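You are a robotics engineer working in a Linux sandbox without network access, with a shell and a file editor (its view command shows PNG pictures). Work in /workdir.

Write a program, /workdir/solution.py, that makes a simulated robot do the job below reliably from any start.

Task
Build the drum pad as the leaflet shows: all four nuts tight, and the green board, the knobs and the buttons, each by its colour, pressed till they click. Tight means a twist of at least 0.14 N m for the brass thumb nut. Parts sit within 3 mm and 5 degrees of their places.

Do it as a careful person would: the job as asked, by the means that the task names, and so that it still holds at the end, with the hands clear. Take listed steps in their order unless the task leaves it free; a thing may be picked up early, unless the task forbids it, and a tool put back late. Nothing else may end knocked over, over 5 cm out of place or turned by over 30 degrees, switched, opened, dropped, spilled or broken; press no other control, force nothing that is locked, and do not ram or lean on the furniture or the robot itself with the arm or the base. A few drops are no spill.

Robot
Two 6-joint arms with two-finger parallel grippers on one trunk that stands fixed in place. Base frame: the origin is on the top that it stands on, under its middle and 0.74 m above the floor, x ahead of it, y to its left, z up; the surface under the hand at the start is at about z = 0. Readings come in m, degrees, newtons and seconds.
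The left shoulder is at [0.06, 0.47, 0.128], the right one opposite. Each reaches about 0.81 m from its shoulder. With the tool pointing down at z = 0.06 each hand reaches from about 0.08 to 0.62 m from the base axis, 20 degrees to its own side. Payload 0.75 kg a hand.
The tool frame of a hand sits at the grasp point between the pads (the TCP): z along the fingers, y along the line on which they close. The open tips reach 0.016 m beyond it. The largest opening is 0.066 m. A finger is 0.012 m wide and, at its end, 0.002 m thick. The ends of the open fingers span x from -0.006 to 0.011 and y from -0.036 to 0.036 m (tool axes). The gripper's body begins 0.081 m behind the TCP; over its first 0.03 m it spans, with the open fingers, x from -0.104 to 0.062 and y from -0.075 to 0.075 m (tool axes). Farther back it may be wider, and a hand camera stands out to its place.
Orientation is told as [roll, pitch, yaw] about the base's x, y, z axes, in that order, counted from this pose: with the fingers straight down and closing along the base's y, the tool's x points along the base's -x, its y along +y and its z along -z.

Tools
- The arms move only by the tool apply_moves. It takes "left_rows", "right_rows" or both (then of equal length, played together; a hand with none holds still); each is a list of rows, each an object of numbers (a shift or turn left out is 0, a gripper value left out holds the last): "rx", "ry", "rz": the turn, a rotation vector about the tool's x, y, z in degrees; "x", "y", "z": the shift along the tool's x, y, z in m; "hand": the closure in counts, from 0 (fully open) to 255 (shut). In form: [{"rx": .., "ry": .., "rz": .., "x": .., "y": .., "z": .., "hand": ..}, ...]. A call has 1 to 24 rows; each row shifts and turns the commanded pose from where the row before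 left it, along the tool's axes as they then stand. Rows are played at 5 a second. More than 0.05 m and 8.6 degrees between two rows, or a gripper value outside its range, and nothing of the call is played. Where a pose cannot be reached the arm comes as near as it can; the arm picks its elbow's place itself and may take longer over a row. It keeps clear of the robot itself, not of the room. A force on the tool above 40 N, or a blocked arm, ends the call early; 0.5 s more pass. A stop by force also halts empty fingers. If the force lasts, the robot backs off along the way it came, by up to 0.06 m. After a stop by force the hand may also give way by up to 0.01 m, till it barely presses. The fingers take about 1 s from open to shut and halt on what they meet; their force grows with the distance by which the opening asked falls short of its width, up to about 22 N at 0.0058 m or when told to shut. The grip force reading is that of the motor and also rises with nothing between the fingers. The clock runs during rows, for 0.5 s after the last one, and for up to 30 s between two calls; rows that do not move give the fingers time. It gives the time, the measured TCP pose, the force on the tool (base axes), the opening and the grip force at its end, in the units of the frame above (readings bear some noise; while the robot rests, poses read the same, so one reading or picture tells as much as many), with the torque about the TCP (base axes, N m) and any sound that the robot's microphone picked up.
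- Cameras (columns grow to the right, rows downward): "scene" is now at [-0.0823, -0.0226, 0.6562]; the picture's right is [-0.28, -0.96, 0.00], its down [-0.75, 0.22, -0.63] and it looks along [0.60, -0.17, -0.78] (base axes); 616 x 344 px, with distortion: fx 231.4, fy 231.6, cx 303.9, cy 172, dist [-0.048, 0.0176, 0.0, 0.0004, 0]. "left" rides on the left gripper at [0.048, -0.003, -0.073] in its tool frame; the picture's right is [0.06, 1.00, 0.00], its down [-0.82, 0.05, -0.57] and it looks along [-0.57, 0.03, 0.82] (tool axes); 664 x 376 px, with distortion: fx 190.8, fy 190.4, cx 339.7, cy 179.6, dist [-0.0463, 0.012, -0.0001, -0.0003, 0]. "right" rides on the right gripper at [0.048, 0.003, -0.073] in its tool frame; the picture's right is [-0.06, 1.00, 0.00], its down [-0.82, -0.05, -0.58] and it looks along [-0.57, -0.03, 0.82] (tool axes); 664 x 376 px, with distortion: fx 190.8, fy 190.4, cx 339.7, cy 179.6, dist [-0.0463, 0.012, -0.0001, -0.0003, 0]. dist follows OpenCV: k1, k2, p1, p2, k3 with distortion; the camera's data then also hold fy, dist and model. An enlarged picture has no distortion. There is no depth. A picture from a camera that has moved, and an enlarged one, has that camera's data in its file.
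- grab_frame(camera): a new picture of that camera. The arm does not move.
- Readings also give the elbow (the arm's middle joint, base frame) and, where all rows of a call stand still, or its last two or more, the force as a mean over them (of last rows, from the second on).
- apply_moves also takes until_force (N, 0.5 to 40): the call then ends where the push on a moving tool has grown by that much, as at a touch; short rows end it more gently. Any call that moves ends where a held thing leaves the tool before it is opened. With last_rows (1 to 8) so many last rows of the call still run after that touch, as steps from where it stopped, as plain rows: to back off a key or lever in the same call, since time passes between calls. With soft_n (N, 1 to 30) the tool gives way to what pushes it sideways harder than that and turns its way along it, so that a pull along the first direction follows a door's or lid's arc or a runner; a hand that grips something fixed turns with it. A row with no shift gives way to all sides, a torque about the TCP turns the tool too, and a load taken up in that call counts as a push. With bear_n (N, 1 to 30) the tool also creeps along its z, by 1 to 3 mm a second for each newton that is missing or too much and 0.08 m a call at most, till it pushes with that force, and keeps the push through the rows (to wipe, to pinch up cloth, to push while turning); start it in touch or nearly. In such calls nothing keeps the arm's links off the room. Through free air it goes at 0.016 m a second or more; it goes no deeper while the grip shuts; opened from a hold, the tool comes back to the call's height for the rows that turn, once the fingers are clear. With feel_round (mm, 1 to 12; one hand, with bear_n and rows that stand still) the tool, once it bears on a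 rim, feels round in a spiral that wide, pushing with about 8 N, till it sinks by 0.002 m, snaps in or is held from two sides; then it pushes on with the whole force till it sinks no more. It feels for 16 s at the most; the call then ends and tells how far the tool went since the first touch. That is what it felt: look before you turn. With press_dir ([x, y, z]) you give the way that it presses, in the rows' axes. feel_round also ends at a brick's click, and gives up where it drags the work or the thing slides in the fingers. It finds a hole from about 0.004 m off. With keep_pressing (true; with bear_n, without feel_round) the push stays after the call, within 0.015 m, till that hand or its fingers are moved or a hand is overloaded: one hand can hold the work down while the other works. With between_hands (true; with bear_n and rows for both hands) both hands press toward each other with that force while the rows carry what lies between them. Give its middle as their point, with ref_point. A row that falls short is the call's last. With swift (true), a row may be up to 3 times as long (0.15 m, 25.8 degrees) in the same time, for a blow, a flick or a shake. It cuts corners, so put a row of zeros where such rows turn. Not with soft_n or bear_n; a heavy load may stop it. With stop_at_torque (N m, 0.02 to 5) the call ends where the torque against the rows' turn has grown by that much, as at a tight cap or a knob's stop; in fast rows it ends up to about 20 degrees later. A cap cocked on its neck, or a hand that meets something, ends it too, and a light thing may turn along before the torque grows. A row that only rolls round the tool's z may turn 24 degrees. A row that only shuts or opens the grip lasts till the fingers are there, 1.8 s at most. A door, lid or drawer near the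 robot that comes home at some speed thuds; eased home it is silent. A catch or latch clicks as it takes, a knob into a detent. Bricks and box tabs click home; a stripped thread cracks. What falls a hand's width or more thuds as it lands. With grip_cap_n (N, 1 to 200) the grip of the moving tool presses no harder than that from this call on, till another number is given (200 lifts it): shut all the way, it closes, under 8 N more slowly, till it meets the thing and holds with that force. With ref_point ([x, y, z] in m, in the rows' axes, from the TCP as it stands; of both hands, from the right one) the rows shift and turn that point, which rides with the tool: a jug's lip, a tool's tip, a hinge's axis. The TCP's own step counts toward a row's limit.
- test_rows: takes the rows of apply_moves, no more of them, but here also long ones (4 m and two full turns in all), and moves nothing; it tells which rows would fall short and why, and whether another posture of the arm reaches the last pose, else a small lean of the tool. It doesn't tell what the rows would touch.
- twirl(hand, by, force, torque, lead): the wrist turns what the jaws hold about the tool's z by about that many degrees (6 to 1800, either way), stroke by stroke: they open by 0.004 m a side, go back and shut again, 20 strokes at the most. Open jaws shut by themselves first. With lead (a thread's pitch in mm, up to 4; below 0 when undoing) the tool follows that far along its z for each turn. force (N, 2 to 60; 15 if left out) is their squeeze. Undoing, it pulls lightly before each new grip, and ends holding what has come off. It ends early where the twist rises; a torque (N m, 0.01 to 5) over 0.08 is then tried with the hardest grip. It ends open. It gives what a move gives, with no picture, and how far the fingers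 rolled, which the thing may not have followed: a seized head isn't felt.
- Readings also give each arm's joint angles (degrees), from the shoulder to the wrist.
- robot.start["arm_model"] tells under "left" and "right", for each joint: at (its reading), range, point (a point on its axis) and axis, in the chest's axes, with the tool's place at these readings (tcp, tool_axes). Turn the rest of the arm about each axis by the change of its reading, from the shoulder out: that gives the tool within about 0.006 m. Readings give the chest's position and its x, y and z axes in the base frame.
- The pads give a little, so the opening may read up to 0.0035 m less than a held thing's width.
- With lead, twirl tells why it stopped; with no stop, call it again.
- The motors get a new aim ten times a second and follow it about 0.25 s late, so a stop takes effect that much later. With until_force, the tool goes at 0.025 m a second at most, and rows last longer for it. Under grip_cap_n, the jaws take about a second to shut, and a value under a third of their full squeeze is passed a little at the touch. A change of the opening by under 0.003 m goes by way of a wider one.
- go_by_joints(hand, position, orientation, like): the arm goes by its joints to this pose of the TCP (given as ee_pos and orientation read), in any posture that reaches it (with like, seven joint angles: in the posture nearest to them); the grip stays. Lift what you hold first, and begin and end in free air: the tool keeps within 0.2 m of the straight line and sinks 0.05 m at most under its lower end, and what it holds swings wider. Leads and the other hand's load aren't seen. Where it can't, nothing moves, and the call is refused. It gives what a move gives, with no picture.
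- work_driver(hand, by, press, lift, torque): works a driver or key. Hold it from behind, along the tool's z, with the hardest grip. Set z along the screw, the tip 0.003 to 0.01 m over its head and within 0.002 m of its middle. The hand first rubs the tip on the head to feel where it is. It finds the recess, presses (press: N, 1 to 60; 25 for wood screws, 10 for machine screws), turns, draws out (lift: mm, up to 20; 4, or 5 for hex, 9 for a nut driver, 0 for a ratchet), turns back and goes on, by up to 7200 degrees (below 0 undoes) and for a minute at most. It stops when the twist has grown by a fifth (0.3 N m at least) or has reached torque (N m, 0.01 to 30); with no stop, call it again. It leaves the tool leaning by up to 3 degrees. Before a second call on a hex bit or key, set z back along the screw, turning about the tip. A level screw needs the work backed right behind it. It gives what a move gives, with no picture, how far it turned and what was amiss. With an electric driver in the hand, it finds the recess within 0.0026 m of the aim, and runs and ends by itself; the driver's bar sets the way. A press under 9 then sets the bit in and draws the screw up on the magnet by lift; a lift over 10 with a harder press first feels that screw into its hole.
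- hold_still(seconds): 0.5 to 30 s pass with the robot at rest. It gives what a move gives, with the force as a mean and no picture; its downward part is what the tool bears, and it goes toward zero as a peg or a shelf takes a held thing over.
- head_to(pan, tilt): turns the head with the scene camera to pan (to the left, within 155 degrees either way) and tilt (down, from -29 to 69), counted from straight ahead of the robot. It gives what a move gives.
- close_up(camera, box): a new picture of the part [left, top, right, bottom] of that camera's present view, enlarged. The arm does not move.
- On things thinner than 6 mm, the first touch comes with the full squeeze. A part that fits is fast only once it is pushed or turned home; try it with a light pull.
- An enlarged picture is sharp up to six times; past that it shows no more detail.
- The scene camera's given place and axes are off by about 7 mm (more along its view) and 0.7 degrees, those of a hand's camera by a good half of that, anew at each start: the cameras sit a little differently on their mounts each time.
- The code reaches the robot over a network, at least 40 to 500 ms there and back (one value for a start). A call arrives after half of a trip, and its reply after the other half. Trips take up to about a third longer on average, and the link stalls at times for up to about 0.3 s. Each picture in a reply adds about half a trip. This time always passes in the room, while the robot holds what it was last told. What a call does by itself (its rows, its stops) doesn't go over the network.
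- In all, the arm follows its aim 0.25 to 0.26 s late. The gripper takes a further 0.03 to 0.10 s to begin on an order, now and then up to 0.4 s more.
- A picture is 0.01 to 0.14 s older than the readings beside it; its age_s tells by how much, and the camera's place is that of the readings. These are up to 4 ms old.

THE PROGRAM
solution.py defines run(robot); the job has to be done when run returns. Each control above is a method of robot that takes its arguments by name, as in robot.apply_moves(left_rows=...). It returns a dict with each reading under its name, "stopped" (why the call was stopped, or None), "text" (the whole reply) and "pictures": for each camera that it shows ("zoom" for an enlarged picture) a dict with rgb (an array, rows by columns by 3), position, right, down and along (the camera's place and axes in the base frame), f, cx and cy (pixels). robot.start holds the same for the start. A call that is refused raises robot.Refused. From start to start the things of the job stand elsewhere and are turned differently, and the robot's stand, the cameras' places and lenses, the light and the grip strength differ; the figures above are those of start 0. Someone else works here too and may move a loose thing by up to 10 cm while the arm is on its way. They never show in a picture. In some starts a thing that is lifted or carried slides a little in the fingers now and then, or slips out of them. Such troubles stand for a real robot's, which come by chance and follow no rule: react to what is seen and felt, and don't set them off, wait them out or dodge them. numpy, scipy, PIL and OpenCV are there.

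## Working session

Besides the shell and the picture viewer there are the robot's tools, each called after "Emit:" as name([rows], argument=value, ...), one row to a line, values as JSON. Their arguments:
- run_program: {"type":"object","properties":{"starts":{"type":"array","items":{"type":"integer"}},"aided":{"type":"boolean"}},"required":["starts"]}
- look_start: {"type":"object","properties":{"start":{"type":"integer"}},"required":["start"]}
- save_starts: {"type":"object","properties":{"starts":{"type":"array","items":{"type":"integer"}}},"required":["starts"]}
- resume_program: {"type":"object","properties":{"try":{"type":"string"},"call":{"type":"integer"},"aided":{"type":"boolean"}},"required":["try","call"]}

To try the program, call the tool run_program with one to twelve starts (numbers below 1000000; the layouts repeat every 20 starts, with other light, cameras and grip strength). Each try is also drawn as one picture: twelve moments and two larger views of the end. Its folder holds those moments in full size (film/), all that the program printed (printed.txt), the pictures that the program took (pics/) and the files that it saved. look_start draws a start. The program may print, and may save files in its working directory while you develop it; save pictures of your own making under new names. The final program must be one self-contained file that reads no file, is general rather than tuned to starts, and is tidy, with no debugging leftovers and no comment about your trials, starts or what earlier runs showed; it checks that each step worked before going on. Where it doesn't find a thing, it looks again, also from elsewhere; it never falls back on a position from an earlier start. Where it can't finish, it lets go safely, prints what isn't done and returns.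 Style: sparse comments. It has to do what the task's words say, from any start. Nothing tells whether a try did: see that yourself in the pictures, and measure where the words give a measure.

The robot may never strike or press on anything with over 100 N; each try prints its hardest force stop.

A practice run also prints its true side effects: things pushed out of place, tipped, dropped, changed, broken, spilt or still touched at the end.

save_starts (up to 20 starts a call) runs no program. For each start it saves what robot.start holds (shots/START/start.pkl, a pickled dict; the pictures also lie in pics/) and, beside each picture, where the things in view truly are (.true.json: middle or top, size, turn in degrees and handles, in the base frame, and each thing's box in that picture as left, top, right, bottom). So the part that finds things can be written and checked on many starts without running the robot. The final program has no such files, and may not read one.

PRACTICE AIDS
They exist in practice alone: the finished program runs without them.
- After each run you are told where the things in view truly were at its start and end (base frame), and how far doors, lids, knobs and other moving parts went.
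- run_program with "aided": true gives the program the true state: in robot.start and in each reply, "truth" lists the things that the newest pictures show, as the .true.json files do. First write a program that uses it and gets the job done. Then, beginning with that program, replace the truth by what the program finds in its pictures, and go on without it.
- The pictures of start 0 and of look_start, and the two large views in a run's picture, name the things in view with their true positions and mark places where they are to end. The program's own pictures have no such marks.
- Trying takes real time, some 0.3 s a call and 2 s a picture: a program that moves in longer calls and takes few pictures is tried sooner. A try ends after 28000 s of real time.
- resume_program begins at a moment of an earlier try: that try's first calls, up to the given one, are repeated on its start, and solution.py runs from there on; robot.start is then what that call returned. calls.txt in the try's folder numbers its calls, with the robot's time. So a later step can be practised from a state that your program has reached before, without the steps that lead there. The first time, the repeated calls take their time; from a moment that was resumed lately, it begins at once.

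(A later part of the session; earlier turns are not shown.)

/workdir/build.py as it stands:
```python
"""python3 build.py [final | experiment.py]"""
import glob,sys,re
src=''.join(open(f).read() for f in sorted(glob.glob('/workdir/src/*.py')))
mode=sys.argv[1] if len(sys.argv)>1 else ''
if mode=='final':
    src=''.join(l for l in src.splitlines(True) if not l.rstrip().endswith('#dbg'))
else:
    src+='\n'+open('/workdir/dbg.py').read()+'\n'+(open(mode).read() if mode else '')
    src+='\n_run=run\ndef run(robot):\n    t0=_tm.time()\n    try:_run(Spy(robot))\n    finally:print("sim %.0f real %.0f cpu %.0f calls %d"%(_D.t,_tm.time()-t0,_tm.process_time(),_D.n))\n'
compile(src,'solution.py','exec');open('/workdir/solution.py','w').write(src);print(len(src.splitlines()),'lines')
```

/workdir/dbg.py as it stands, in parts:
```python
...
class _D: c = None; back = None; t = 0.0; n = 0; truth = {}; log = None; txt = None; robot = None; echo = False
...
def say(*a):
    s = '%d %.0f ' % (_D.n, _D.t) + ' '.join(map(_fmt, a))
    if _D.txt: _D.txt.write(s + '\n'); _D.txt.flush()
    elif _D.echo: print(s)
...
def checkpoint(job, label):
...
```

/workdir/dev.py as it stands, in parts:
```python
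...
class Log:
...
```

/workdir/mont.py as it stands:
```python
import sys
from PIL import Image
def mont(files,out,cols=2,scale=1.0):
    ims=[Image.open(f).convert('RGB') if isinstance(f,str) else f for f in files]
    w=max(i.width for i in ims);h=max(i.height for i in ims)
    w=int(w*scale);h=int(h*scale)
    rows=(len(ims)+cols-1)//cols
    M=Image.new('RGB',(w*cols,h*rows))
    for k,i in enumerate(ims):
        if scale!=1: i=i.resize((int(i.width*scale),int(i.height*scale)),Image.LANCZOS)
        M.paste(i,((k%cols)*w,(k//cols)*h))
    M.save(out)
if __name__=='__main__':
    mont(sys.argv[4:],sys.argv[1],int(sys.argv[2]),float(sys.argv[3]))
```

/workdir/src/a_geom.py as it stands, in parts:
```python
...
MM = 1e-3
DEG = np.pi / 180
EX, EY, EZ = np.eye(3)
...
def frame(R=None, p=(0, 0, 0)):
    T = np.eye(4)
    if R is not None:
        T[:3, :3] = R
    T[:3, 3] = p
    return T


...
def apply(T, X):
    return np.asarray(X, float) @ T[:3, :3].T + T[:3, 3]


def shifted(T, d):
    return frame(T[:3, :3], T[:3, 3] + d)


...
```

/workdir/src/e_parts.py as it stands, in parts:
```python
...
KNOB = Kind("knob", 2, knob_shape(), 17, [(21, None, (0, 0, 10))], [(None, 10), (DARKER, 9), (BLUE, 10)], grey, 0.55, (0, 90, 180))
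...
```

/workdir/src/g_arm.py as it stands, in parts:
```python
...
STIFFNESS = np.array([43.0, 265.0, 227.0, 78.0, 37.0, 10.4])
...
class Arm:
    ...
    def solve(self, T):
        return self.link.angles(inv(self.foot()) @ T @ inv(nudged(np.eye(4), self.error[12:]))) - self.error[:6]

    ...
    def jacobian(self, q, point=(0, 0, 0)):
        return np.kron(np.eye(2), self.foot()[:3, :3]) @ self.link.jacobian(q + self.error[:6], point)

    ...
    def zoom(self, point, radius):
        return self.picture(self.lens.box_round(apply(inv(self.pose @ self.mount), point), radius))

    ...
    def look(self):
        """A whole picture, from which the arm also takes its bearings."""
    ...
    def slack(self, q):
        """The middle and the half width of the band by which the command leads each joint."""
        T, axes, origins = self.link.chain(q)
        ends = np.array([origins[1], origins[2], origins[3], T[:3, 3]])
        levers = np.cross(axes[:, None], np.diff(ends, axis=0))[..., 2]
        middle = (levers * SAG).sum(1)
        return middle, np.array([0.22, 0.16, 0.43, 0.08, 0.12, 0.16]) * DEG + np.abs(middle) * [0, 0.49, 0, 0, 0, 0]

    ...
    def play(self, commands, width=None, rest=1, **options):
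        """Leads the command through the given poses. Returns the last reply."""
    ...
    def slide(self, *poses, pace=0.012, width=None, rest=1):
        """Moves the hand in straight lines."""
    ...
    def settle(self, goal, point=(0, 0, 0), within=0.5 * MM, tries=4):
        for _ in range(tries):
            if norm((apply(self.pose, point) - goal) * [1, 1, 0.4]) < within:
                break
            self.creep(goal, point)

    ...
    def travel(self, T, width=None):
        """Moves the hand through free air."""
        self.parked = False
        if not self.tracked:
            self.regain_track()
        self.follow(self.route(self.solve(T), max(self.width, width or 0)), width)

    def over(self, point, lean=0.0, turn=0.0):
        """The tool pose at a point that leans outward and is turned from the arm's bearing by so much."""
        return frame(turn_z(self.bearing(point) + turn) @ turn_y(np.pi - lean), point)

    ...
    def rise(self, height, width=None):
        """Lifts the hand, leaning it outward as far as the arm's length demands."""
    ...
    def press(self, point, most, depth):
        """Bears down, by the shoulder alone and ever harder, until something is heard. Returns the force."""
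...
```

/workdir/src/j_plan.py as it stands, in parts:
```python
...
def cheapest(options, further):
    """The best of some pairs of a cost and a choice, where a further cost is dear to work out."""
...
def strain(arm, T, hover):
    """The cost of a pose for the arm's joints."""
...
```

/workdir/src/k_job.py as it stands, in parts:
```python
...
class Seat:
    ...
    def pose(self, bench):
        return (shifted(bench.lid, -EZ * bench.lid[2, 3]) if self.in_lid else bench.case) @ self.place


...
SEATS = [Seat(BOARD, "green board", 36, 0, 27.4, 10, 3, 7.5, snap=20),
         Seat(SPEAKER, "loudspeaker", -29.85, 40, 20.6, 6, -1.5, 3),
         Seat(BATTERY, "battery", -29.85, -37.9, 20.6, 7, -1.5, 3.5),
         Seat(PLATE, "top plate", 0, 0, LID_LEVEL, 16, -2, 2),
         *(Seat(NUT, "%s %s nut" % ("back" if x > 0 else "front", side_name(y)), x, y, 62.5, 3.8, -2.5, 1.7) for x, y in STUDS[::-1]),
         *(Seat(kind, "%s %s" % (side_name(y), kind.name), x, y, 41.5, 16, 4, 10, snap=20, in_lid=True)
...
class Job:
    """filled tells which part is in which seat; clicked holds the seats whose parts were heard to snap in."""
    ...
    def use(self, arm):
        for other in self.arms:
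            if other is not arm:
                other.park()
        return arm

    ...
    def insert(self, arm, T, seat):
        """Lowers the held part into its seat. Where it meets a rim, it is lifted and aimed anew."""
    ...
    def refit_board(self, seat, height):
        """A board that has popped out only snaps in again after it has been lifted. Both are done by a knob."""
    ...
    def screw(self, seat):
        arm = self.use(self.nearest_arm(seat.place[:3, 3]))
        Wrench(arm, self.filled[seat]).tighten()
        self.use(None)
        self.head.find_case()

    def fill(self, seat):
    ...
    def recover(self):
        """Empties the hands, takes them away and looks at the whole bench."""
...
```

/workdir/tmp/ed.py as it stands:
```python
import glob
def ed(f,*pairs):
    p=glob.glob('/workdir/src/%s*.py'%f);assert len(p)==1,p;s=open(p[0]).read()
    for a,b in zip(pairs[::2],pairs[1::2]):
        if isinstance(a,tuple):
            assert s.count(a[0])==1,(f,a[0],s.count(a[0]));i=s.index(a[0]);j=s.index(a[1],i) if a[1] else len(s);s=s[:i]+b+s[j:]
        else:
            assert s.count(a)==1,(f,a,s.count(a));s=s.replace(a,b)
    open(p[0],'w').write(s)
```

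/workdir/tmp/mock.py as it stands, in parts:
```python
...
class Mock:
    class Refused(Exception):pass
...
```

```bash
cd /workdir; cat src/d_kit.py src/e_parts.py src/h_head.py
```

```text
# ---------------------------------------------------------------- the kit, in mm

MAT_TOP, CASE_FLOOR, CASE_TOP, LID_LEVEL, STUD_TOP, PLATE_THICK = 9.3, 20.3, 54.3, 54.9, 66.3, 3.0
MAT_HALF = (166.5, 336.6)
WOOD = (0, 0.6, 1)
STUDS = [(65, -85), (-65, -85), (-65, 85), (65, 85)]
SHAFTS = [(36, 52), (36, -52)]
BUTTON_HOLES = [(x, y) for x in (-5, -47) for y in (44, 0, -44)]


def place(x, y, z, yaw=0.0):
    return frame(turn_z(yaw * DEG), np.array([x, y, z]) * MM)


def mat_shape():
    return oblong(0.3, 0, *MAT_HALF, 8.3, (0, -0.3, -1), step=8, trim=10)


def case_outside():
    e = oblong(0, 0, 79.6, 99.66, CASE_TOP, WOOD, step=4)
    for s in (1, -1):
        e += block(s * 75, 0, (4.7, 99.7), 9, CASE_TOP) + block(0, s * 95, (79.7, 4.7), 9, CASE_TOP)
        for t in (1, -1):
            e += block(s * 62.2, t * 82.2, (8, 8), 9, CASE_TOP)
    return e


def case_front():
    """The front wall and its name plate, which stay in sight when the top plate is on."""
    e = line((-79.6, -99, 21.4), (-79.6, 99, 21.4), -EX, -EZ, WOOD, step=4, crease=True)
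    for s in (1, -1):
        e += line((-79.6, s * 99.5, 22), (-79.6, s * 99.5, 48), -EX, s * EY, WOOD, step=2, crease=True)
        e += line((-79.6, s * 35.3, 31), (-79.6, s * 35.3, 43), -EX, s * EY, LIGHTER, step=1, crease=True)
        e += line((-79.6, -35, 36.85 + s * 5.9), (-79.6, 35, 36.85 + s * 5.9), -EX, s * EZ, LIGHTER, crease=True)
    return e


def case_inside():
    e = oblong(0, 0, 70.2, 90.27, CASE_TOP, LIGHTER, out=-1, crease=True, trim=18, step=5)
    for s in (1, -1):
        e += oblong(36.1, s * 58, 13.2, 4.2, 27.15, LIGHTER)
        for t in (1, -1):
            corner = (s * 54.2, t * 74.27, CASE_TOP)
            e += line((s * 54.2, t * 90.27, CASE_TOP), corner, EZ, -s * EX, LIGHTER, crease=True)
            e += line((s * 70.2, t * 74.27, CASE_TOP), corner, EZ, -t * EY, LIGHTER, crease=True)
    e += ring(-29.85, 40, 23.7, 26.25, LIGHTER, n=48) + ring(-29.85, 40, 21.38, 26.25, LIGHTER, out=-1, n=48)
    return e + oblong(-29.85, -37.9, 16.33, 27.23, 27.15, LIGHTER) + oblong(-29.85, -37.9, 14.2, 25.1, 27.15, LIGHTER, out=-1)


def battery_bay():
    return sum((block(-29.85 + s * 15.25, -37.9, (1.2, 27.2), 20, 27.3) + block(-29.85, -37.9 + s * 26.15, (16.3, 1.2), 20, 27.3)
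                for s in (1, -1)), Edges())


def plate_shape():
    e = oblong(30, 0, 10.46, 25.44, 15.1, DARKER) + oblong(30, 0, 10.46, 25.44, PLATE_THICK, DARKER, up=-1)
    for z, up in ((PLATE_THICK, 1), (0, -1)):
        e += oblong(0, 0, 80, 100, z, LIGHTER, up=up, trim=6, step=4)
        for holes, radius, n in ((STUDS, 3.13, 12), (SHAFTS, 4.2, 12), (BUTTON_HOLES, 12.0, 28)):
            for x, y in holes:
                e += ring(x, y, radius, z, LIGHTER, up, -1, n)
    return e + block(30, 0, (10.46, 25.44), PLATE_THICK, 15.1)


def finger_shape(width):
    """The outline of the finger ends as the hand's own camera sees it."""
    e, t = Edges(), np.linspace(0.06, 1, 14)[:, None]
    for s in (1, -1):
        y = s * width / 2 / MM
        for a, b, wall in (((9.0, y, 16), (15.3, y + s * 12.6, -14), s * EY),
                           ((8.7, y, 16), (-1.3, y, 16), EZ),
                           ((-1.6, y, 16), (-12.1, y + s * 2.9, -14), -EX)):
            a, b = np.array(a), np.array(b)
            e += Edges.of((a + t * (b - a)) * MM, unit(b - a), unit([48, 0, -89]), wall, DARKER, crease=True)
    return e


# ---------------------------------------------------------------- the loose parts, in mm

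RED, GREEN, BLUE, YELLOW = (0, 1, 0.4), (-0.1, -1, 0.3), (-0.3, 0.2, -1), (0, -0.15, 1)
BRASS, PURPLE, DARK_PURPLE = (-0.35, 0, 1), (0, 1, -0.6), (-0.3, 1, -0.6)


def button_shape(tone):
    e = ring(0, 0, 10.2, 0, tone, up=-1, crease=True) + ring(0, 0, 11.8, 2.7, tone, up=-1) + flank(0, 0, 11.8, 3, 11.8, 15, tone, 7)
    e += ring(0, 0, 14.55, 16.1, tone, up=-1, crease=True) + flank(0, 0, 14.55, 17, 14.55, 22, tone, 3)
    e += ring(0, 0, 14.55, 22.85, tone) + ring(0, 0, 10.77, 24.3, DARKER, crease=True) + ring(0, 0, 10.25, 26.8, ANY)
    return e + block(0, 0, (10.2,), 0, 26.8) + block(0, 0, (11.8,), 2.7, 16.5) + block(0, 0, (14.55,), 16.1, 22.85)


def nut_shape():
    e = ring(0, 0, 5.8, 0, BRASS, up=-1, crease=True, n=20) + flank(0, 0, 5.8, 0, 5.8, 4, BRASS, 3)
    e += ring(0, 0, 10.66, 4.7, BRASS, up=-1) + flank(0, 0, 10.66, 5, 10.66, 12, BRASS, 5) + ring(0, 0, 10.66, 12.2, BRASS)
    e += ring(0, 0, 10.05, 3.9, ANY, up=-1, crease=True) + ring(0, 0, 10.05, 13, ANY, crease=True)
    e += ring(0, 0, 3.38, 13, LIGHTER, out=-1, crease=True) + ring(0, 0, 2.8, 0, LIGHTER, -1, -1, crease=True)
    return e + block(0, 0, (5.8,), 0, 13) + block(0, 0, (10.66,), 4.45, 12.2)


def knob_shape():
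    e = ring(0, 0, 10.46, 0, DARKER, up=-1) + flank(0, 0, 10.5, 0, 10.5, 16, DARKER, 8)
    return e + ring(0, 0, 9.23, 16.56, LIGHTER, crease=True) + block(0, 0, (10.4,), 0, 15) + block(0, 0, (9.2,), 0, 16.5)


def speaker_shape():
    e = ring(0, 0, 19.9, 0, ANY, up=-1, n=40, weight=0.3) + ring(0, 0, 20, 2.6, ANY, n=40, crease=True)
    e += ring(0, 0, 11, 6.5, DARKER, up=-1) + flank(0, 0, 11, 7, 11, 15, DARKER)
    e += ring(0, 0, 11, 14.9, LIGHTER, up=-1) + ring(0, 0, 11, 15.6, ANY)
    return e + block(0, 0, (10.9,), 0, 15.5) + block(0, 0, (19.9,), 0, 2.4)


def battery_shape():
    e = block(0, 0, (12.6, 23.6), 0.3, 16.1)
    for s in (1, -1):
        e += line((-12.6, s * 12.5, 16.5), (12.6, s * 12.5, 16.5), EZ, -s * EY, DARK_PURPLE, crease=True)
        for t in (1, -1):
            z = 8.25 + t * 7.9
            e += line((-12.6, s * 23.65, z), (12.6, s * 23.65, z), t * EZ, s * EY, PURPLE)
            e += line((s * 12.8, -12, z), (s * 12.8, 12, z), t * EZ, s * EX, ANY)
            e += line((t * 13.1, s * 12.5, 0), (t * 13.1, s * 12.5, 16.5), t * EX, -s * EY, DARK_PURPLE, crease=True)
            e += line((t * 12.65, s * 23.65, 0), (t * 12.65, s * 23.65, 16.5), t * EX, s * EY, PURPLE)
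            for end in (1, -1):
                e += line((s * 12.65, end * 12.5, z), (s * 12.65, end * 24, z), t * EZ, s * EX, PURPLE)
    return e


def board_shape():
    e = oblong(0, 0, 16.05, 66.1, 1.5, GREEN, trim=3) + oblong(0, 0, 16.05, 66.1, 0, GREEN, up=-1, trim=3)
    for s in (1, -1):
        e += ring(0, s * 31, 2.64, 1.5, ANY, out=-1, n=12) + cuboid(0, s * 52.1, 6.35, 6.4, 1.5, 8.8, ANY)
        e += flank(0, s * 52.1, 3, 16, 3, 41, ANY, 8) + ring(0, s * 52.1, 2.1, 42.6, ANY, n=10, crease=True)
        e += block(0, s * 52.1, (3,), 9, 42.6)
    return e + cuboid(0, 0, 9.84, 16.85, 1.5, 14.2, ANY) + block(0, 0, (16, 66), 0, 1.5)


def tinted(first, last, chroma):
    """A test for Lab colours with a hue from first to last degrees and at least that chroma."""
    def test(lab):
        hue = np.degrees(np.arctan2(lab[..., 2], lab[..., 1]))
        return ((hue - first) % 360 < last - first) & (np.hypot(lab[..., 1], lab[..., 2]) > chroma)
    return test


def grey(lab):
    return np.clip((24 - np.hypot(lab[..., 1], lab[..., 2])) / 20, 0, 1)


class Kind:
    """A kind of part, with its origin in the middle of its underside.

    grips lists the width between the fingers, the hand's turn about the part (None: any) and the point held.
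    cues lists the tones (None: its colour) and radii of the spots by which it stands out.
    colour tests its pixels, and coloured is the share of them that should pass.
    rests lists the tilts at which it lies still; folds is how many turns of it look alike (0: all).
    A part that is hued is fitted to the edges of its own colour alone.
    """

    def __init__(self, name, count, shape, height, grips, cues, colour, coloured=0.75, rests=(0,), folds=0, hued=False, slab=Edges()):
        self.name, self.count, self.rests, self.folds = name, count, rests, folds
        self.shape, self.plain, self.blocks = shape, shape if hued else shape.plain(), shape.blocks + slab.blocks
        self.grips = [(width * MM, turn, np.array(point) * MM) for width, turn, point in grips]
        self.cues, self.colour, self.coloured, self.middle = cues, colour, coloured, EZ * height / 2 * MM
        rim = np.array([heading(a) for a in np.arange(12) * 30 * DEG])
        box = np.array([(x, y, 0) for x in (-1, 0, 1) for y in np.linspace(-1, 1, 5)])
        self.hulls = [np.vstack([apply(B, (rim * half[0] if len(half) == 2 else box * half) + s * half[-1] * EZ)
                                 for s in (1, -1)]) for B, half in self.blocks]
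        self.corners = np.vstack(self.hulls + [2 * self.middle])
        self.radius = np.linalg.norm(self.corners - self.middle, axis=1).max()
        self.grain = np.sqrt(self.radius / 0.012) * 0.5 * MM

    def height(self, R):
        """How high its middle is when it lies on something, turned by R."""
        return -((self.corners - self.middle) @ R[2]).min()

    def at(self, R, middle):
        return frame(R, middle - R @ self.middle)

    def attitudes(self, tilts):
        """Rotations with these tilts, so closely spaced that a fit can start from one of them."""
        for tilt in np.array(tilts) * DEG:
            span = 2 * np.pi / (self.folds or 1)
            n = int(span * (1 if self.folds else 0.7 * np.sin(tilt)) * self.radius / (5 * self.grain)) + 1
            yield from (turn_z(span * k / n) @ turn_y(tilt) for k in range(n))


def button_kind(name, count, tone, *hues):
    return Kind(name + " button", count, button_shape(tone), 28, [(29, None, (0, 0, 21))], [(None, 13), (tone, 13)], tinted(*hues),
                rests=(0, 78, 180))


YELLOW_BUTTON, GREEN_BUTTON = button_kind("yellow", 2, YELLOW, 62, 110, 11), button_kind("green", 1, GREEN, 115, 185, 14)
RED_BUTTON, BLUE_BUTTON = button_kind("red", 2, RED, 0, 50, 22), button_kind("blue", 1, BLUE, 262, 293, 15)
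NUT = Kind("nut", 4, nut_shape(), 13, [(22, None, (0, 0, 8.5))], [(BRASS, 9), (DARKER, 2.7)], tinted(50, 115, 5), rests=(0, 90, 180))
KNOB = Kind("knob", 2, knob_shape(), 17, [(21, None, (0, 0, 10))], [(None, 10), (DARKER, 9), (BLUE, 10)], grey, 0.55, (0, 90, 180))
SPEAKER = Kind("speaker", 1, speaker_shape(), 16, [(22, None, (0, 0, 12.5)), (40, None, (0, 0, 2))],
               [(None, 17), (DARKER, 8), (BLUE, 17)], grey, 0.45, (0, 124, 180))
BATTERY = Kind("battery", 1, battery_shape(), 16.5, [(26, 90, (0, 0, 13.5)), (48, 0, (0, 0, 13.5))], [(None, 27)],
               tinted(288, 350, 10), 0.38, (0, 90), 2, hued=True)
BOARD = Kind("board", 1, board_shape(), 43, [(20, 90, (0, 0, 9.5)), (34, 0, (0, 0, 9.5))], [(None, 55)],
             tinted(115, 185, 12), 0.42, folds=2)
PLATE = Kind("plate", 1, plate_shape(), 15, [(21, 90, (30, 0, 10.5))], [(None, 80), (DARKER, 20)], grey, 0.45,
             folds=1, slab=block(0, 0, (80, 100), 0, PLATE_THICK))
KINDS = [PLATE, BOARD, GREEN_BUTTON, RED_BUTTON, BLUE_BUTTON, BATTERY, SPEAKER, YELLOW_BUTTON, KNOB, NUT]


class Part:
    """merit tells how well it explained its picture. in_hand is its pose in the tool's frame while it is held."""

    def __init__(self, kind, pose, merit=0.0):
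        self.kind, self.pose, self.merit = kind, pose, merit
        self.in_hand, self.examined, self.placed, self.failures = None, False, False, 0

    @property
    def middle(self):
        return apply(self.pose, self.kind.middle)

    @property
    def tilt(self):
        return angle_between(self.pose[:3, 2], EZ)

    def blocks(self):
        return [(self.pose @ B, half) for B, half in self.kind.blocks]

    def overlaps(self, other):
        inside = min(distance(self.blocks(), other.middle), distance(other.blocks(), self.middle))
        return inside < 0.005 or norm(self.middle - other.middle) < 0.015


# ---------------------------------------------------------------- the head camera

def rough_kit(pic):
    """The kit's pose in the base frame, from the blue mat with the dark case in its middle."""
    x, y = np.mgrid[-200:201:5, -370:371:5]
    on_mat, on_case = (np.abs(x) < MAT_HALF[0]) & (np.abs(y) < MAT_HALF[1]), (np.abs(x - 15) < 95) & (np.abs(y) < 103)
    pattern = np.dstack([on_mat & ~on_case, 0.5 * on_case]).astype(np.float32)
    grid = np.dstack([*np.mgrid[-50:801:5, -650:651:5], np.full((171, 261), MAT_TOP)]) * MM
    found = []
    for yaw in np.arange(-30, 31, 3) * DEG:
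        lab = sample(pic.lab, pic.pixels(grid @ turn_z(yaw).T))
        blue = np.tanh((np.percentile(lab[..., 2], 60) - 18 - lab[..., 2]) / 5)
        dark = np.tanh((0.55 * np.percentile(lab[..., 0], 60) - lab[..., 0]) / 8)
        match = cv2.matchTemplate(np.dstack([blue, 0.5 * dark]).astype(np.float32), pattern, cv2.TM_CCOEFF_NORMED)
        i, j = np.unravel_index(match.argmax(), match.shape)
        found.append((match[i, j], frame(turn_z(yaw), turn_z(yaw) @ (grid[i + 40, j + 74] * [1, 1, 0]))))
    return max(found, key=lambda f: f[0])[1]


class Head:
    def __init__(self, robot, bench):
        self.robot, self.bench = robot, bench
        self.whole, self.correction = None, np.eye(4)

    def picture(self, box):
        pic = Picture(self.robot.close_up(camera="scene", box=box)["pictures"]["zoom"])
        pic.cam = self.correction @ pic.told
        note_picture(pic)  #dbg
        return pic

    def zoom(self, point, radius):
        return self.picture(self.whole.box_round(apply(inv(self.correction @ self.whole.told), point), radius))

    def find_kit(self):
        for pan, tilt in ((-5, 56), (-12, 50), (8, 50), (0, 42)):
            self.robot.head_to(pan=pan, tilt=tilt)
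            self.whole = Picture(self.robot.grab_frame(camera="scene")["pictures"]["scene"])
            self.correction = inv(rough_kit(self.whole))
            views = [(pic, pic.cam) for pic in (self.zoom(np.array([0, y, 0.02]), 0.2) for y in (-0.15, 0.15))]
            found = max((fit(views, self.bench.landmarks, np.eye(4), spread(20, 0.8), [20, 14, 10, 6, 4, 2, 1.5],
                             guess=place(x, y, 0)) for x in (-8, 8) for y in (-8, 8)), key=lambda f: f.count)
            say("kit", found.share, inv(self.correction)[:3, 3] / MM, offset(found.pose, np.eye(4)) / U6)  #dbg
            if found.share > 0.45:
                self.correction = inv(found.pose) @ self.correction
                self.whole.cam = self.correction @ self.whole.told
                level = turn_z(rotvec(self.correction[:3, :3])[2])
                self.bench.base = frame(level, (self.whole.cam[:3, 3] - level @ self.whole.told[:3, 3]) * [1, 1, 0])
                self.bench.arrange()
                return
        raise Trouble("the case wasn't found")

    def tiles(self):
        """Enlarged pictures that together show the bench as far as the arms reach."""
        spots = [(x, y, 0) for x in (0.56, 0.32, 0.11) for y in (-0.26, 0.2)]
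        return [self.zoom(apply(self.bench.base, spot), 0.165) for spot in spots]

    def find_case(self):
        """Follows the case, which can slide on the mat, and the plate, which has play on the studs."""
        bench = self.bench
        pic = self.zoom(bench.case[:3, 3] + 0.05 * EZ, 0.11)
        views, prior = [(pic, pic.cam)], spread((30, 30, 0.01), (0.01, 0.01, 10))
        cover = Edges(blocks=bench.part_blocks()).at(inv(bench.case))
        for span in (0, 12, 30):
            guesses = {(x * span, y * span, a * span / 3) for x in (-1, 0, 1) for y in (-1, 0, 1) for a in (-1, 0, 1)}
            top = max((fit(views, bench.work.at(inv(bench.case)) + cover, bench.case, prior, [12, 8, 5, 3, 2, 1.5],
                           guess=bench.case @ place(x, y, 0, yaw)) for x, y, yaw in guesses), key=lambda f: f.count)
            if top.share > 0.6:
                front = fit(views, case_front() + cover, top.pose, prior, [5, 3, 2, 1.5])
                say("case", top.share, offset(top.pose, bench.case) / U6, front.share, offset(front.pose, np.eye(4)) / U6)  #dbg
                bench.move_case(front.pose if bench.lid is not None and front.share > 0.6 else top.pose, top.pose @ inv(bench.case))
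                return

    def find_plate(self, pose, hand):
        """Where the plate is, given its height and the pose of the hand that holds it."""
        cover = (block(-21, 0, (92, 82), -190, -72) + block(-8, 0, (32, 50), -80, 16)).at(inv(pose) @ hand)
        pic = self.zoom(pose[:3, 3], 0.1)
        found = fit([(pic, pic.cam)], PLATE.shape + cover, pose, spread((4, 4, 0.01), (0.01, 0.01, 2)), [8, 5, 3, 2, 1.5])
        say("head plate", found.share, found.count, offset(found.pose, pose) / U6)  #dbg
        return found.pose if found.share > 0.5 and found.count > 60 else pose
```

```bash
cd /workdir; cat tmp/c1.py; sed -n 1,60p dev.py
```

```text
import sys;sys.path.insert(0,'/workdir')
from dev import *
def moves(run):
    L=Log(run)
    class R:start=L.start;Refused=KeyError
    J=Job(R);A={a.side:a for a in J.arms};last={}
    for n,m in L.of('move'):
        a=A[m['side']];q=m['q'];qc=a.link.angles(m['command']);mid,half=a.slack(q)
        p=last.get(m['side']);last[m['side']]=(q,qc)
        if p is not None:yield n,m['side'],q,(q-p[0])/DEG,(qc-p[1])/DEG,(qc-q-mid)/DEG,half/DEG,len(L.calls[n][1].get(m['side']+'_rows',[]))
if __name__=='__main__':
  for n,s,q,dq,dc,lead,half,k in moves(sys.argv[1]):
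    if int(sys.argv[2])<=n<=int(sys.argv[3]):print(n,s[0],'%2d'%k,' | '.join('%6.2f %6.2f %5.2f'%(dc[j],dq[j],lead[j]) for j in (0,1,2,4)),'half %.2f'%half[1],(q[1:3]/DEG).round())
import glob,json,pickle,sys,os
from PIL import Image
from mont import mont
for _f in sorted(glob.glob('/workdir/src/*.py')): exec(compile(open(_f).read(),_f,'exec'))
np.set_printoptions(precision=2,suppress=True,linewidth=200)
def loadpic(base):
    d=json.load(open(base+'.json'));d['rgb']=np.array(Image.open(base+'.png').convert('RGB'));return Picture(d)
def rect(P,cam,z,x0,x1,y0,y1,s=5,grid=10):
    xs=np.arange(x1,x0,-1/s);ys=np.arange(y1,y0,-1/s)
    X=np.stack(list(np.meshgrid(xs,ys,indexing='ij'))+[np.full((len(xs),len(ys)),z)],-1)*MM
    im=sample(P.rgb,P.project(apply(inv(cam),X))).copy()
    im=(255*(im/255.)**.7).astype(np.uint8)
    for x in range(int(np.ceil(x0/grid))*grid,int(x1),grid):
        for y in range(int(np.ceil(y0/grid))*grid,int(y1),grid):
            cv2.circle(im,(int((y1-y)*s),int((x1-x)*s)),1,(255,0,255) if x and y else (0,255,0),-1)
        cv2.putText(im,str(x),(0,int((x1-x)*s)+4),0,.4,(255,255,0),1)
    for y in range(int(np.ceil(y0/grid))*grid,int(y1),grid): cv2.putText(im,str(y),(int((y1-y)*s)-10,10),0,.35,(255,255,0),1)
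    return Image.fromarray(im)
def draw(pic,shape,T,s=2,im=None,col=(255,0,255)):
    im=cv2.resize(pic.rgb,None,fx=s,fy=s,interpolation=cv2.INTER_CUBIC) if im is None else np.array(im)
    X,uv,n,_,_,_=traced(pic,shape,T)
    for p in uv: cv2.circle(im,tuple(int(round(v*16)) for v in (p+.5)*s-.5),12,col,-1,cv2.LINE_AA,4)
    return Image.fromarray(im)
def label(im,t):
    a=np.array(im);cv2.putText(a,t,(4,16),0,.55,(0,0,0),3);cv2.putText(a,t,(4,16),0,.55,(255,255,0),1);return Image.fromarray(a)
def tune(build,x,sig,reaches,verbose=True):
    """build(x)-> list of (pic, shape in camera frame with fixed topology); x dict."""
    keys=list(sig);x0=np.array([x[k] for k in keys],float);S=np.array([sig[k] for k in keys],float)
    for reach in reaches:
        base=build(x);G=[]
        for pic,sh in base:
            s2=Edges(sh.table.copy(),sh.blocks);s2.table[:,16]=np.arange(len(sh.table))
            X,uv,n,sl,tone,idx=traced(pic,s2,np.eye(4));idx=idx.astype(int)
            r,w=nearest_edges(pic,uv,n,tone,reach) if len(idx) else (np.zeros(0),)*2
            G.append((idx,sl,r,w*sh.table[idx,16]/(1+(r/(.4*reach))**2)**2))
        J=[]
        for k in keys:
            y=dict(x);y[k]+=1e-4
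            J.append(np.concatenate([((b.table[g[0],:3]-a.table[g[0],:3])*g[1]).sum(1)/1e-4 for (_,a),(_,b),g in zip(base,build(y),G)]))
        J=np.array(J).T;r=np.concatenate([g[2] for g in G]);w=np.concatenate([g[3] for g in G])/(.4*reach)**2
        cur=np.array([x[k] for k in keys])
        d=np.linalg.solve(J.T@(J*w[:,None])+np.diag(1/S**2),J.T@(w*r)-(cur-x0)/S**2)
        for k,v in zip(keys,d):x[k]+=v
    if verbose:print('rms',round(np.sqrt((w*r*r).sum()/w.sum()),2),'in',round(float((w*(.4*reach)**2).mean()),2))
    return x
U6=np.r_[[MM]*3,[DEG]*3]
exec(open('/workdir/dbg.py').read())
def entries(run):
    f=open(f'/workdir/runs/{run}/log.pkl','rb');out=[]
    while True:
        try:out.append(pickle.load(f))
        except Exception:return out
class Log:
    def __init__(s,run):
        s.run=run;s.E=entries(run);s.start=s.E[0][2]
        files=[f[:-4] for f in sorted(glob.glob(f'/workdir/runs/{run}/pics/*.png'),key=lambda f:int(os.path.basename(f).split('_')[0]))]
        ns=[e[0] for e in s.E if e[1]=='call' and e[2] in('grab_frame','close_up')]
        files=[f for f in files if not os.path.basename(f).startswith('000_')]
        s.files=dict(zip(ns,files[len(files)-len(ns):] if len(files)>len(ns) else files));s.meta={e[0]:e[2] for e in s.E if e[1]=='pic'}
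        s.calls={e[0]:e[2:] for e in s.E if e[1]=='call'}
```

```bash
cd /workdir; python3 tmp/c1.py 021_start91 953 962; echo; python3 tmp/c1.py 021_start91 987 996; echo;  python3 tmp/c1.py 021_start80 957 965; echo;  python3 tmp/c1.py 021_start80 987 996; python3 - <<'E'
import sys;sys.path.insert(0,'/workdir')
from dev import *
L=Log('021_start91')
for n in range(954,963):
    c=L.calls[n]
    if c[0]=='apply_moves':
        r=c[2];print(n,c[1]['right_rows'][0],r['right_joint angles'],r['right_ee_pos'],r['right_orientation'],r['right_force'],r['right_ft_torque'])
E
```

```text
953 r  5  -0.08   0.02  0.13 |  12.94  10.72  1.42 | -22.61 -21.22 -1.87 |  20.60  19.55  0.99 half 0.79 [56. 31.]
955 r  6  -0.48  -0.19 -0.16 |  -0.25   0.22  0.95 |   5.36   3.70 -0.22 |  -4.50  -3.92  0.42 half 0.79 [56. 35.]
956 r  2   0.22   0.01  0.05 |   0.12   0.14  0.93 |  -0.35   0.07 -0.64 |   0.14  -0.12  0.68 half 0.79 [56. 35.]
957 r  2   0.00   0.00  0.05 |   0.12  -0.04  1.10 |  -0.01   0.14 -0.79 |  -0.00  -0.09  0.77 half 0.79 [56. 35.]
958 r  2   0.00  -0.01  0.05 |   0.12   0.19  1.03 |   0.11   0.08 -0.77 |   0.03   0.63  0.16 half 0.79 [56. 35.]
959 r  2   0.00   0.01  0.04 |   0.12   0.22  0.93 |  -0.04  -0.40 -0.41 |  -0.01   0.08  0.07 half 0.79 [56. 35.]
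960 r  2   0.00   0.00  0.04 |   0.12  -0.04  1.09 |  -0.07   0.08 -0.56 |  -0.02  -0.14  0.19 half 0.79 [56. 35.]
961 r  2  -0.00  -0.05  0.09 |   0.12   0.02  1.20 |   0.10   0.17 -0.62 |   0.03  -0.49  0.72 half 0.79 [56. 35.]
962 r  5  -0.29  -0.06 -0.15 |   0.02   0.02  1.19 |  -6.33  -4.70 -2.24 |   5.50   5.08  1.13 half 0.79 [56. 30.]

988 r  6   0.44  -0.03  0.40 |   0.80   1.12  0.49 |   3.62   2.26  0.32 |  -3.80  -3.29  0.11 half 0.69 [40. 63.]
989 r  3   0.16   0.18  0.38 |   0.08   0.06  0.51 |  -0.18  -0.01  0.15 |   0.10   0.04  0.16 half 0.70 [40. 63.]
990 r  2  -0.22   0.01  0.14 |   0.14   0.12  0.54 |  -0.15  -0.02  0.02 |   0.02   0.00  0.17 half 0.70 [40. 63.]
991 r  2   0.00  -0.00  0.15 |   0.14   0.03  0.65 |   0.02   0.02  0.01 |  -0.00  -0.16  0.33 half 0.70 [40. 63.]
992 r  2   0.00  -0.02  0.17 |   0.14   0.18  0.61 |   0.07  -0.02  0.11 |  -0.01   0.24  0.08 half 0.70 [40. 63.]
993 r  2   0.00   0.02  0.15 |   0.14   0.03  0.72 |  -0.02   0.14 -0.05 |   0.00  -0.07  0.15 half 0.70 [40. 63.]
994 r  2  -0.00  -0.02  0.17 |   0.14   0.02  0.84 |   0.07   0.00  0.02 |  -0.01  -0.12  0.27 half 0.70 [40. 63.]
995 r  2  -0.00   0.01  0.15 |   0.14   0.09  0.89 |   0.08  -0.02  0.12 |  -0.01   0.03  0.23 half 0.70 [40. 63.]
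996 r  5   0.07   0.00  0.23 |  -2.78  -1.13 -0.76 |  -4.41  -3.58 -0.70 |   4.93   4.90  0.26 half 0.69 [39. 60.]

957 r  5  -0.52  -0.04 -0.29 |   0.99   1.33 -0.16 |  -2.27  -1.93  0.18 |   0.66   0.05  0.20 half 0.81 [59. 25.]
959 r  5   0.01  -0.03 -0.25 |  -2.19  -0.99 -1.36 |   5.94   4.84  1.28 |  -4.74  -3.86 -0.68 half 0.81 [58. 30.]
960 r  3  -0.15  -0.17 -0.23 |  -0.22  -0.45 -1.13 |   0.76   1.16  0.89 |  -0.54  -0.81 -0.41 half 0.80 [58. 31.]
961 r  2   0.22   0.02 -0.03 |   1.73   0.28  0.32 |  -0.35   0.14  0.39 |   0.15   0.08 -0.34 half 0.81 [58. 31.]
962 r  2   0.00   0.01 -0.04 |   0.12   0.03  0.41 |  -0.08  -0.05  0.37 |  -0.03   0.02 -0.40 half 0.81 [58. 31.]
963 r  2   0.00  -0.02 -0.02 |   0.12   0.14  0.40 |   0.03  -0.26  0.65 |   0.01  -0.18 -0.20 half 0.81 [58. 31.]
964 r  2   0.00  -0.02  0.00 |   0.12   0.10  0.42 |  -0.01   0.00  0.64 |  -0.00   0.30 -0.51 half 0.81 [58. 31.]
965 r  5  -0.24  -0.09 -0.14 |   1.30   0.89  0.83 |  -8.52  -7.06 -0.83 |   7.18   6.37  0.29 half 0.81 [59. 24.]

987 r  5   0.37   0.15  0.44 |   9.02   7.50  0.80 | -13.53 -13.12 -0.74 |  16.42  15.76  0.29 half 0.71 [41. 56.]
989 r  6  -0.01   0.07  0.36 |   0.67   0.72  0.75 |   3.80   2.88  0.17 |  -3.84  -3.71  0.16 half 0.71 [42. 58.]
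990 r  2  -0.22   0.02  0.12 |   0.14   0.23  0.66 |  -0.33  -0.06 -0.11 |   0.11   0.22  0.04 half 0.71 [42. 58.]
991 r  2  -0.00   0.02  0.11 |   0.14   0.22  0.58 |  -0.07  -0.05 -0.13 |   0.01   0.03  0.02 half 0.71 [43. 58.]
992 r  2   0.00  -0.01  0.12 |   0.14   0.25  0.47 |  -0.03  -0.04 -0.12 |   0.00   0.19 -0.17 half 0.71 [43. 58.]
993 r  2   0.00   0.01  0.11 |   0.14   0.09  0.52 |   0.00  -0.16  0.03 |   0.00   0.16 -0.34 half 0.71 [43. 58.]
994 r  2   0.00   0.01  0.10 |   0.14   0.01  0.65 |   0.00   0.01  0.02 |  -0.00  -0.12 -0.22 half 0.71 [43. 58.]
995 r  2   0.00  -0.02  0.13 |   0.14   0.11  0.68 |   0.02  -0.02  0.06 |  -0.00  -0.09 -0.13 half 0.71 [43. 58.]
996 r  5   0.08  -0.00  0.21 |  -2.39  -0.57 -1.14 |  -4.60  -4.53  0.00 |   5.34   5.59 -0.38 half 0.71 [42. 54.]
955 {'x': 0.004112, 'y': 0.000977, 'z': 0.00638, 'rx': -0.116949, 'ry': 0.571239, 'rz': -0.738993} [56.1, 44.6, 0.0, 45.9, 1.0, 82.3, 2.3] [0.38, 0.0117, 0.0991] [1.3, -7.2, 53.6] [-0.4, 0.3, 2.9] [-0.06, 0.03, 0.08]
956 {'x': -0.000596, 'y': 0.002558, 'z': -0.000581, 'rx': -0.116653, 'ry': -0.079328, 'rz': -0.370842} [56.1, 44.8, 0.0, 45.9, 0.9, 82.2, 2.5] [0.38, 0.0118, 0.0973] [1.3, -7.1, 53.4] [0.5, 0.3, 2.1] [-0.05, 0.01, -0.02]
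957 {'x': 0.000144, 'y': -2.6e-05, 'z': 0.001136, 'rx': 0.005393, 'ry': 0.102929, 'rz': 0.001709} [56.1, 44.8, 0.0, 45.9, 0.9, 82.2, 2.5] [0.3799, 0.0117, 0.097] [1.3, -7.1, 53.4] [0.1, 1.3, 1.9] [-0.02, 0.04, 0.03]
958 {'x': 0.000763, 'y': -6.8e-05, 'z': 0.001763, 'rx': 0.013359, 'ry': 0.256976, 'rz': 0.003647} [56.1, 45.0, 0.0, 46.1, 1.0, 82.8, 2.5] [0.3784, 0.0096, 0.0944] [1.3, -6.2, 53.4] [-7.1, -10.1, -2.0] [0.0, -0.08, 0.0]
959 {'x': 0.0, 'y': -1.6e-05, 'z': 0.000991, 'rx': 0.003561, 'ry': 0.067508, 'rz': 0.001264} [56.1, 45.1, 0.0, 45.8, 1.0, 82.8, 2.5] [0.3789, 0.0105, 0.0944] [1.3, -6.3, 53.4] [-6.7, -10.5, 0.5] [-0.05, -0.06, 0.0]
960 {'x': -0.00012, 'y': -8e-06, 'z': 0.000868, 'rx': 0.002, 'ry': 0.037311, 'rz': 0.000884} [56.1, 45.1, 0.0, 45.8, 1.0, 82.7, 2.5] [0.379, 0.0107, 0.0944] [1.3, -6.4, 53.4] [-5.0, -6.6, 1.4] [-0.1, -0.01, -0.01]
961 {'x': 0.000751, 'y': -6.7e-05, 'z': 0.001751, 'rx': 0.013215, 'ry': 0.254185, 'rz': 0.003612} [56.1, 45.2, 0.0, 45.9, 1.2, 82.3, 2.5] [0.3795, 0.0117, 0.0935] [1.5, -6.7, 53.3] [-1.2, -1.2, 4.7] [0.0, 0.05, -0.03]
962 {'x': -0.002251, 'y': -0.00221, 'z': -0.004125, 'rx': -0.203203, 'ry': -0.809782, 'rz': 0.177809} [56.0, 45.2, 0.0, 41.2, 1.3, 87.3, 2.4] [0.3786, 0.0101, 0.1178] [1.6, -6.3, 53.4] [-6.5, -7.9, -2.9] [0.0, -0.09, -0.08]
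```

```bash
cd /workdir/tmp; python3 - <<'E'
from ed import ed
ed('g_arm',('    def press(self, point, most, depth):',None),'''    def press(self, point, most, depth, step):
        """Bears down with the shoulder, ever harder, until something is heard. The rows only shift, so the tip keeps still."""
        middle, half = self.slack(self.q)
        lever, heard, top = -self.jacobian(self.q, point)[2], len(self.bench.sounds), apply(self.pose, point)[2]
        lead = middle + self.bias + half * [0, 1, 0, 0, 0, 0]
        aim, force = self.q + lead, 0.0
        while force < most and len(self.bench.sounds) == heard and self.tracked and apply(self.pose, point)[2] > top - depth:
            aim[1] += step * (1 if force < 7 else 2.5) / lever[1]
            force = max(0, (aim - lead - self.q)[1] * STIFFNESS[1] / lever[1])
            goal = self.link.pose(aim + force * lever / STIFFNESS * [0, 0, 1, 0, 0, 0])
            self.play([shifted(self.command, apply(goal, -self.link.hand) - apply(self.command, -self.link.hand))])
            say("  press", force, apply(self.pose, point) / MM, self.force)  #dbg
''')
ed('k_job',('    def refit_board(self','    def screw('),'',
('        for knob, height in zip(2 * SEATS','\n    def recover'),'',
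'        for arm in self.arms:\n            for lean in range(0, 25, 3):','        for arm in [self.arms[int(top[1] < 0)]] if seat.kind is KNOB else self.arms:\n            for lean in range(0, 31, 3):',
'(lean / (8 if seat.kind is KNOB else 16)) ** 2','(lean / 16) ** 2',
'arm.press(tip, most, 0.013)','arm.press(tip, most, 0.013, 0.7 * MM if seat.kind is KNOB else 1.2 * MM)')
E
cat > ../exp/e5.py <<'E'
def _truth(job,arm,what):
    arm.zoom(np.array([.036,0,.05]),0.07)
    say("STATE",what,[(t["name"][8:], (t["centre"]-_D.c)/MM, t["tilt"]) for t in _D.truth or [] if "encoder" in t["name"] and abs(t["centre"][1]-_D.c[1])<.07],job.bench.sounds)
def _push(job,arm,top,most,what,part,step=0.7*MM,lean0=0):
    options=[]
    for lean in range(lean0,31,3):
        tip = np.array([3.5 + min(lean, 5), 0, 16]) * MM
        T = arm.over(top, lean * DEG) @ frame(None, -tip)
        options.append((strain(arm, T, 0.03) + (lean / 16) ** 2, (T, tip, lean)))
    c,ch=cheapest(options, lambda choice: 0)
    T,tip,lean=ch
    say('PUSH',what,arm.side,lean,arm.solve(T)/DEG)
    job.use(arm).travel(shifted(T, EZ * 0.035), 0)
    arm.look()
    arm.slide(shifted(T, EZ * 0.007), pace=0.008, rest=2)
    arm.settle(top + EZ * 0.004, tip, MM*.6)
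    job.bench.sounds.clear()
    arm.press(tip, most, 0.013, step)
    s=list(job.bench.sounds)
    arm.rise(0.04)
    _truth(job,arm,what)
    job.bench.sounds.clear()
    return s
def run(robot):
    job=Job(robot)
    n=int(_os.getcwd().split('start')[-1].split('_')[0])
    B,K1,K2=SEATS[0],SEATS[-2],SEATS[-1]
    def do(seat):
        for attempt in range(4):
            checkpoint(job,"%s %d"%(seat.label,attempt))
            try:
                if attempt: job.recover()
                job.fill(seat);return
            except Trouble as t: say("TROUBLE",t)
        raise robot.Refused('x')
    L,R=job.arms
    at=lambda x,y,z: apply(job.bench.case,np.array([x,y,z])*MM)
    try:
        do(B);do(K1)
        say("CLICKED",[s.label for s in job.clicked])
        if B in job.clicked: s=_push(job,L,at(36,52,77),25,'pop by left knob',None)
        checkpoint(job,'popped 1')
        s=_push(job,R,at(36,-52,70.5),8,'bare shaft',None)
        if 'snap' not in s or 'pop' in s:
            s=_push(job,R,at(36,0,41.6),15,'middle',None,1.2*MM)
        job.clicked.add(B)
        do(K2)
        say("CLICKED",[s.label for s in job.clicked])
        if B in job.clicked: s=_push(job,R,at(36,-52,77),25,'pop by right knob',None)
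        checkpoint(job,'popped 2')
        s=_push(job,R,at(36,-52,77),8,'knob again',None)
        if 'snap' not in s or 'pop' in s:
            s=_push(job,R,at(36,0,41.6),15,'middle',None,1.2*MM)
    except (Trouble,robot.Refused) as t: say('END',t)
E
cd ..; python3 build.py exp/e5.py
```

```text
2262 lines
```

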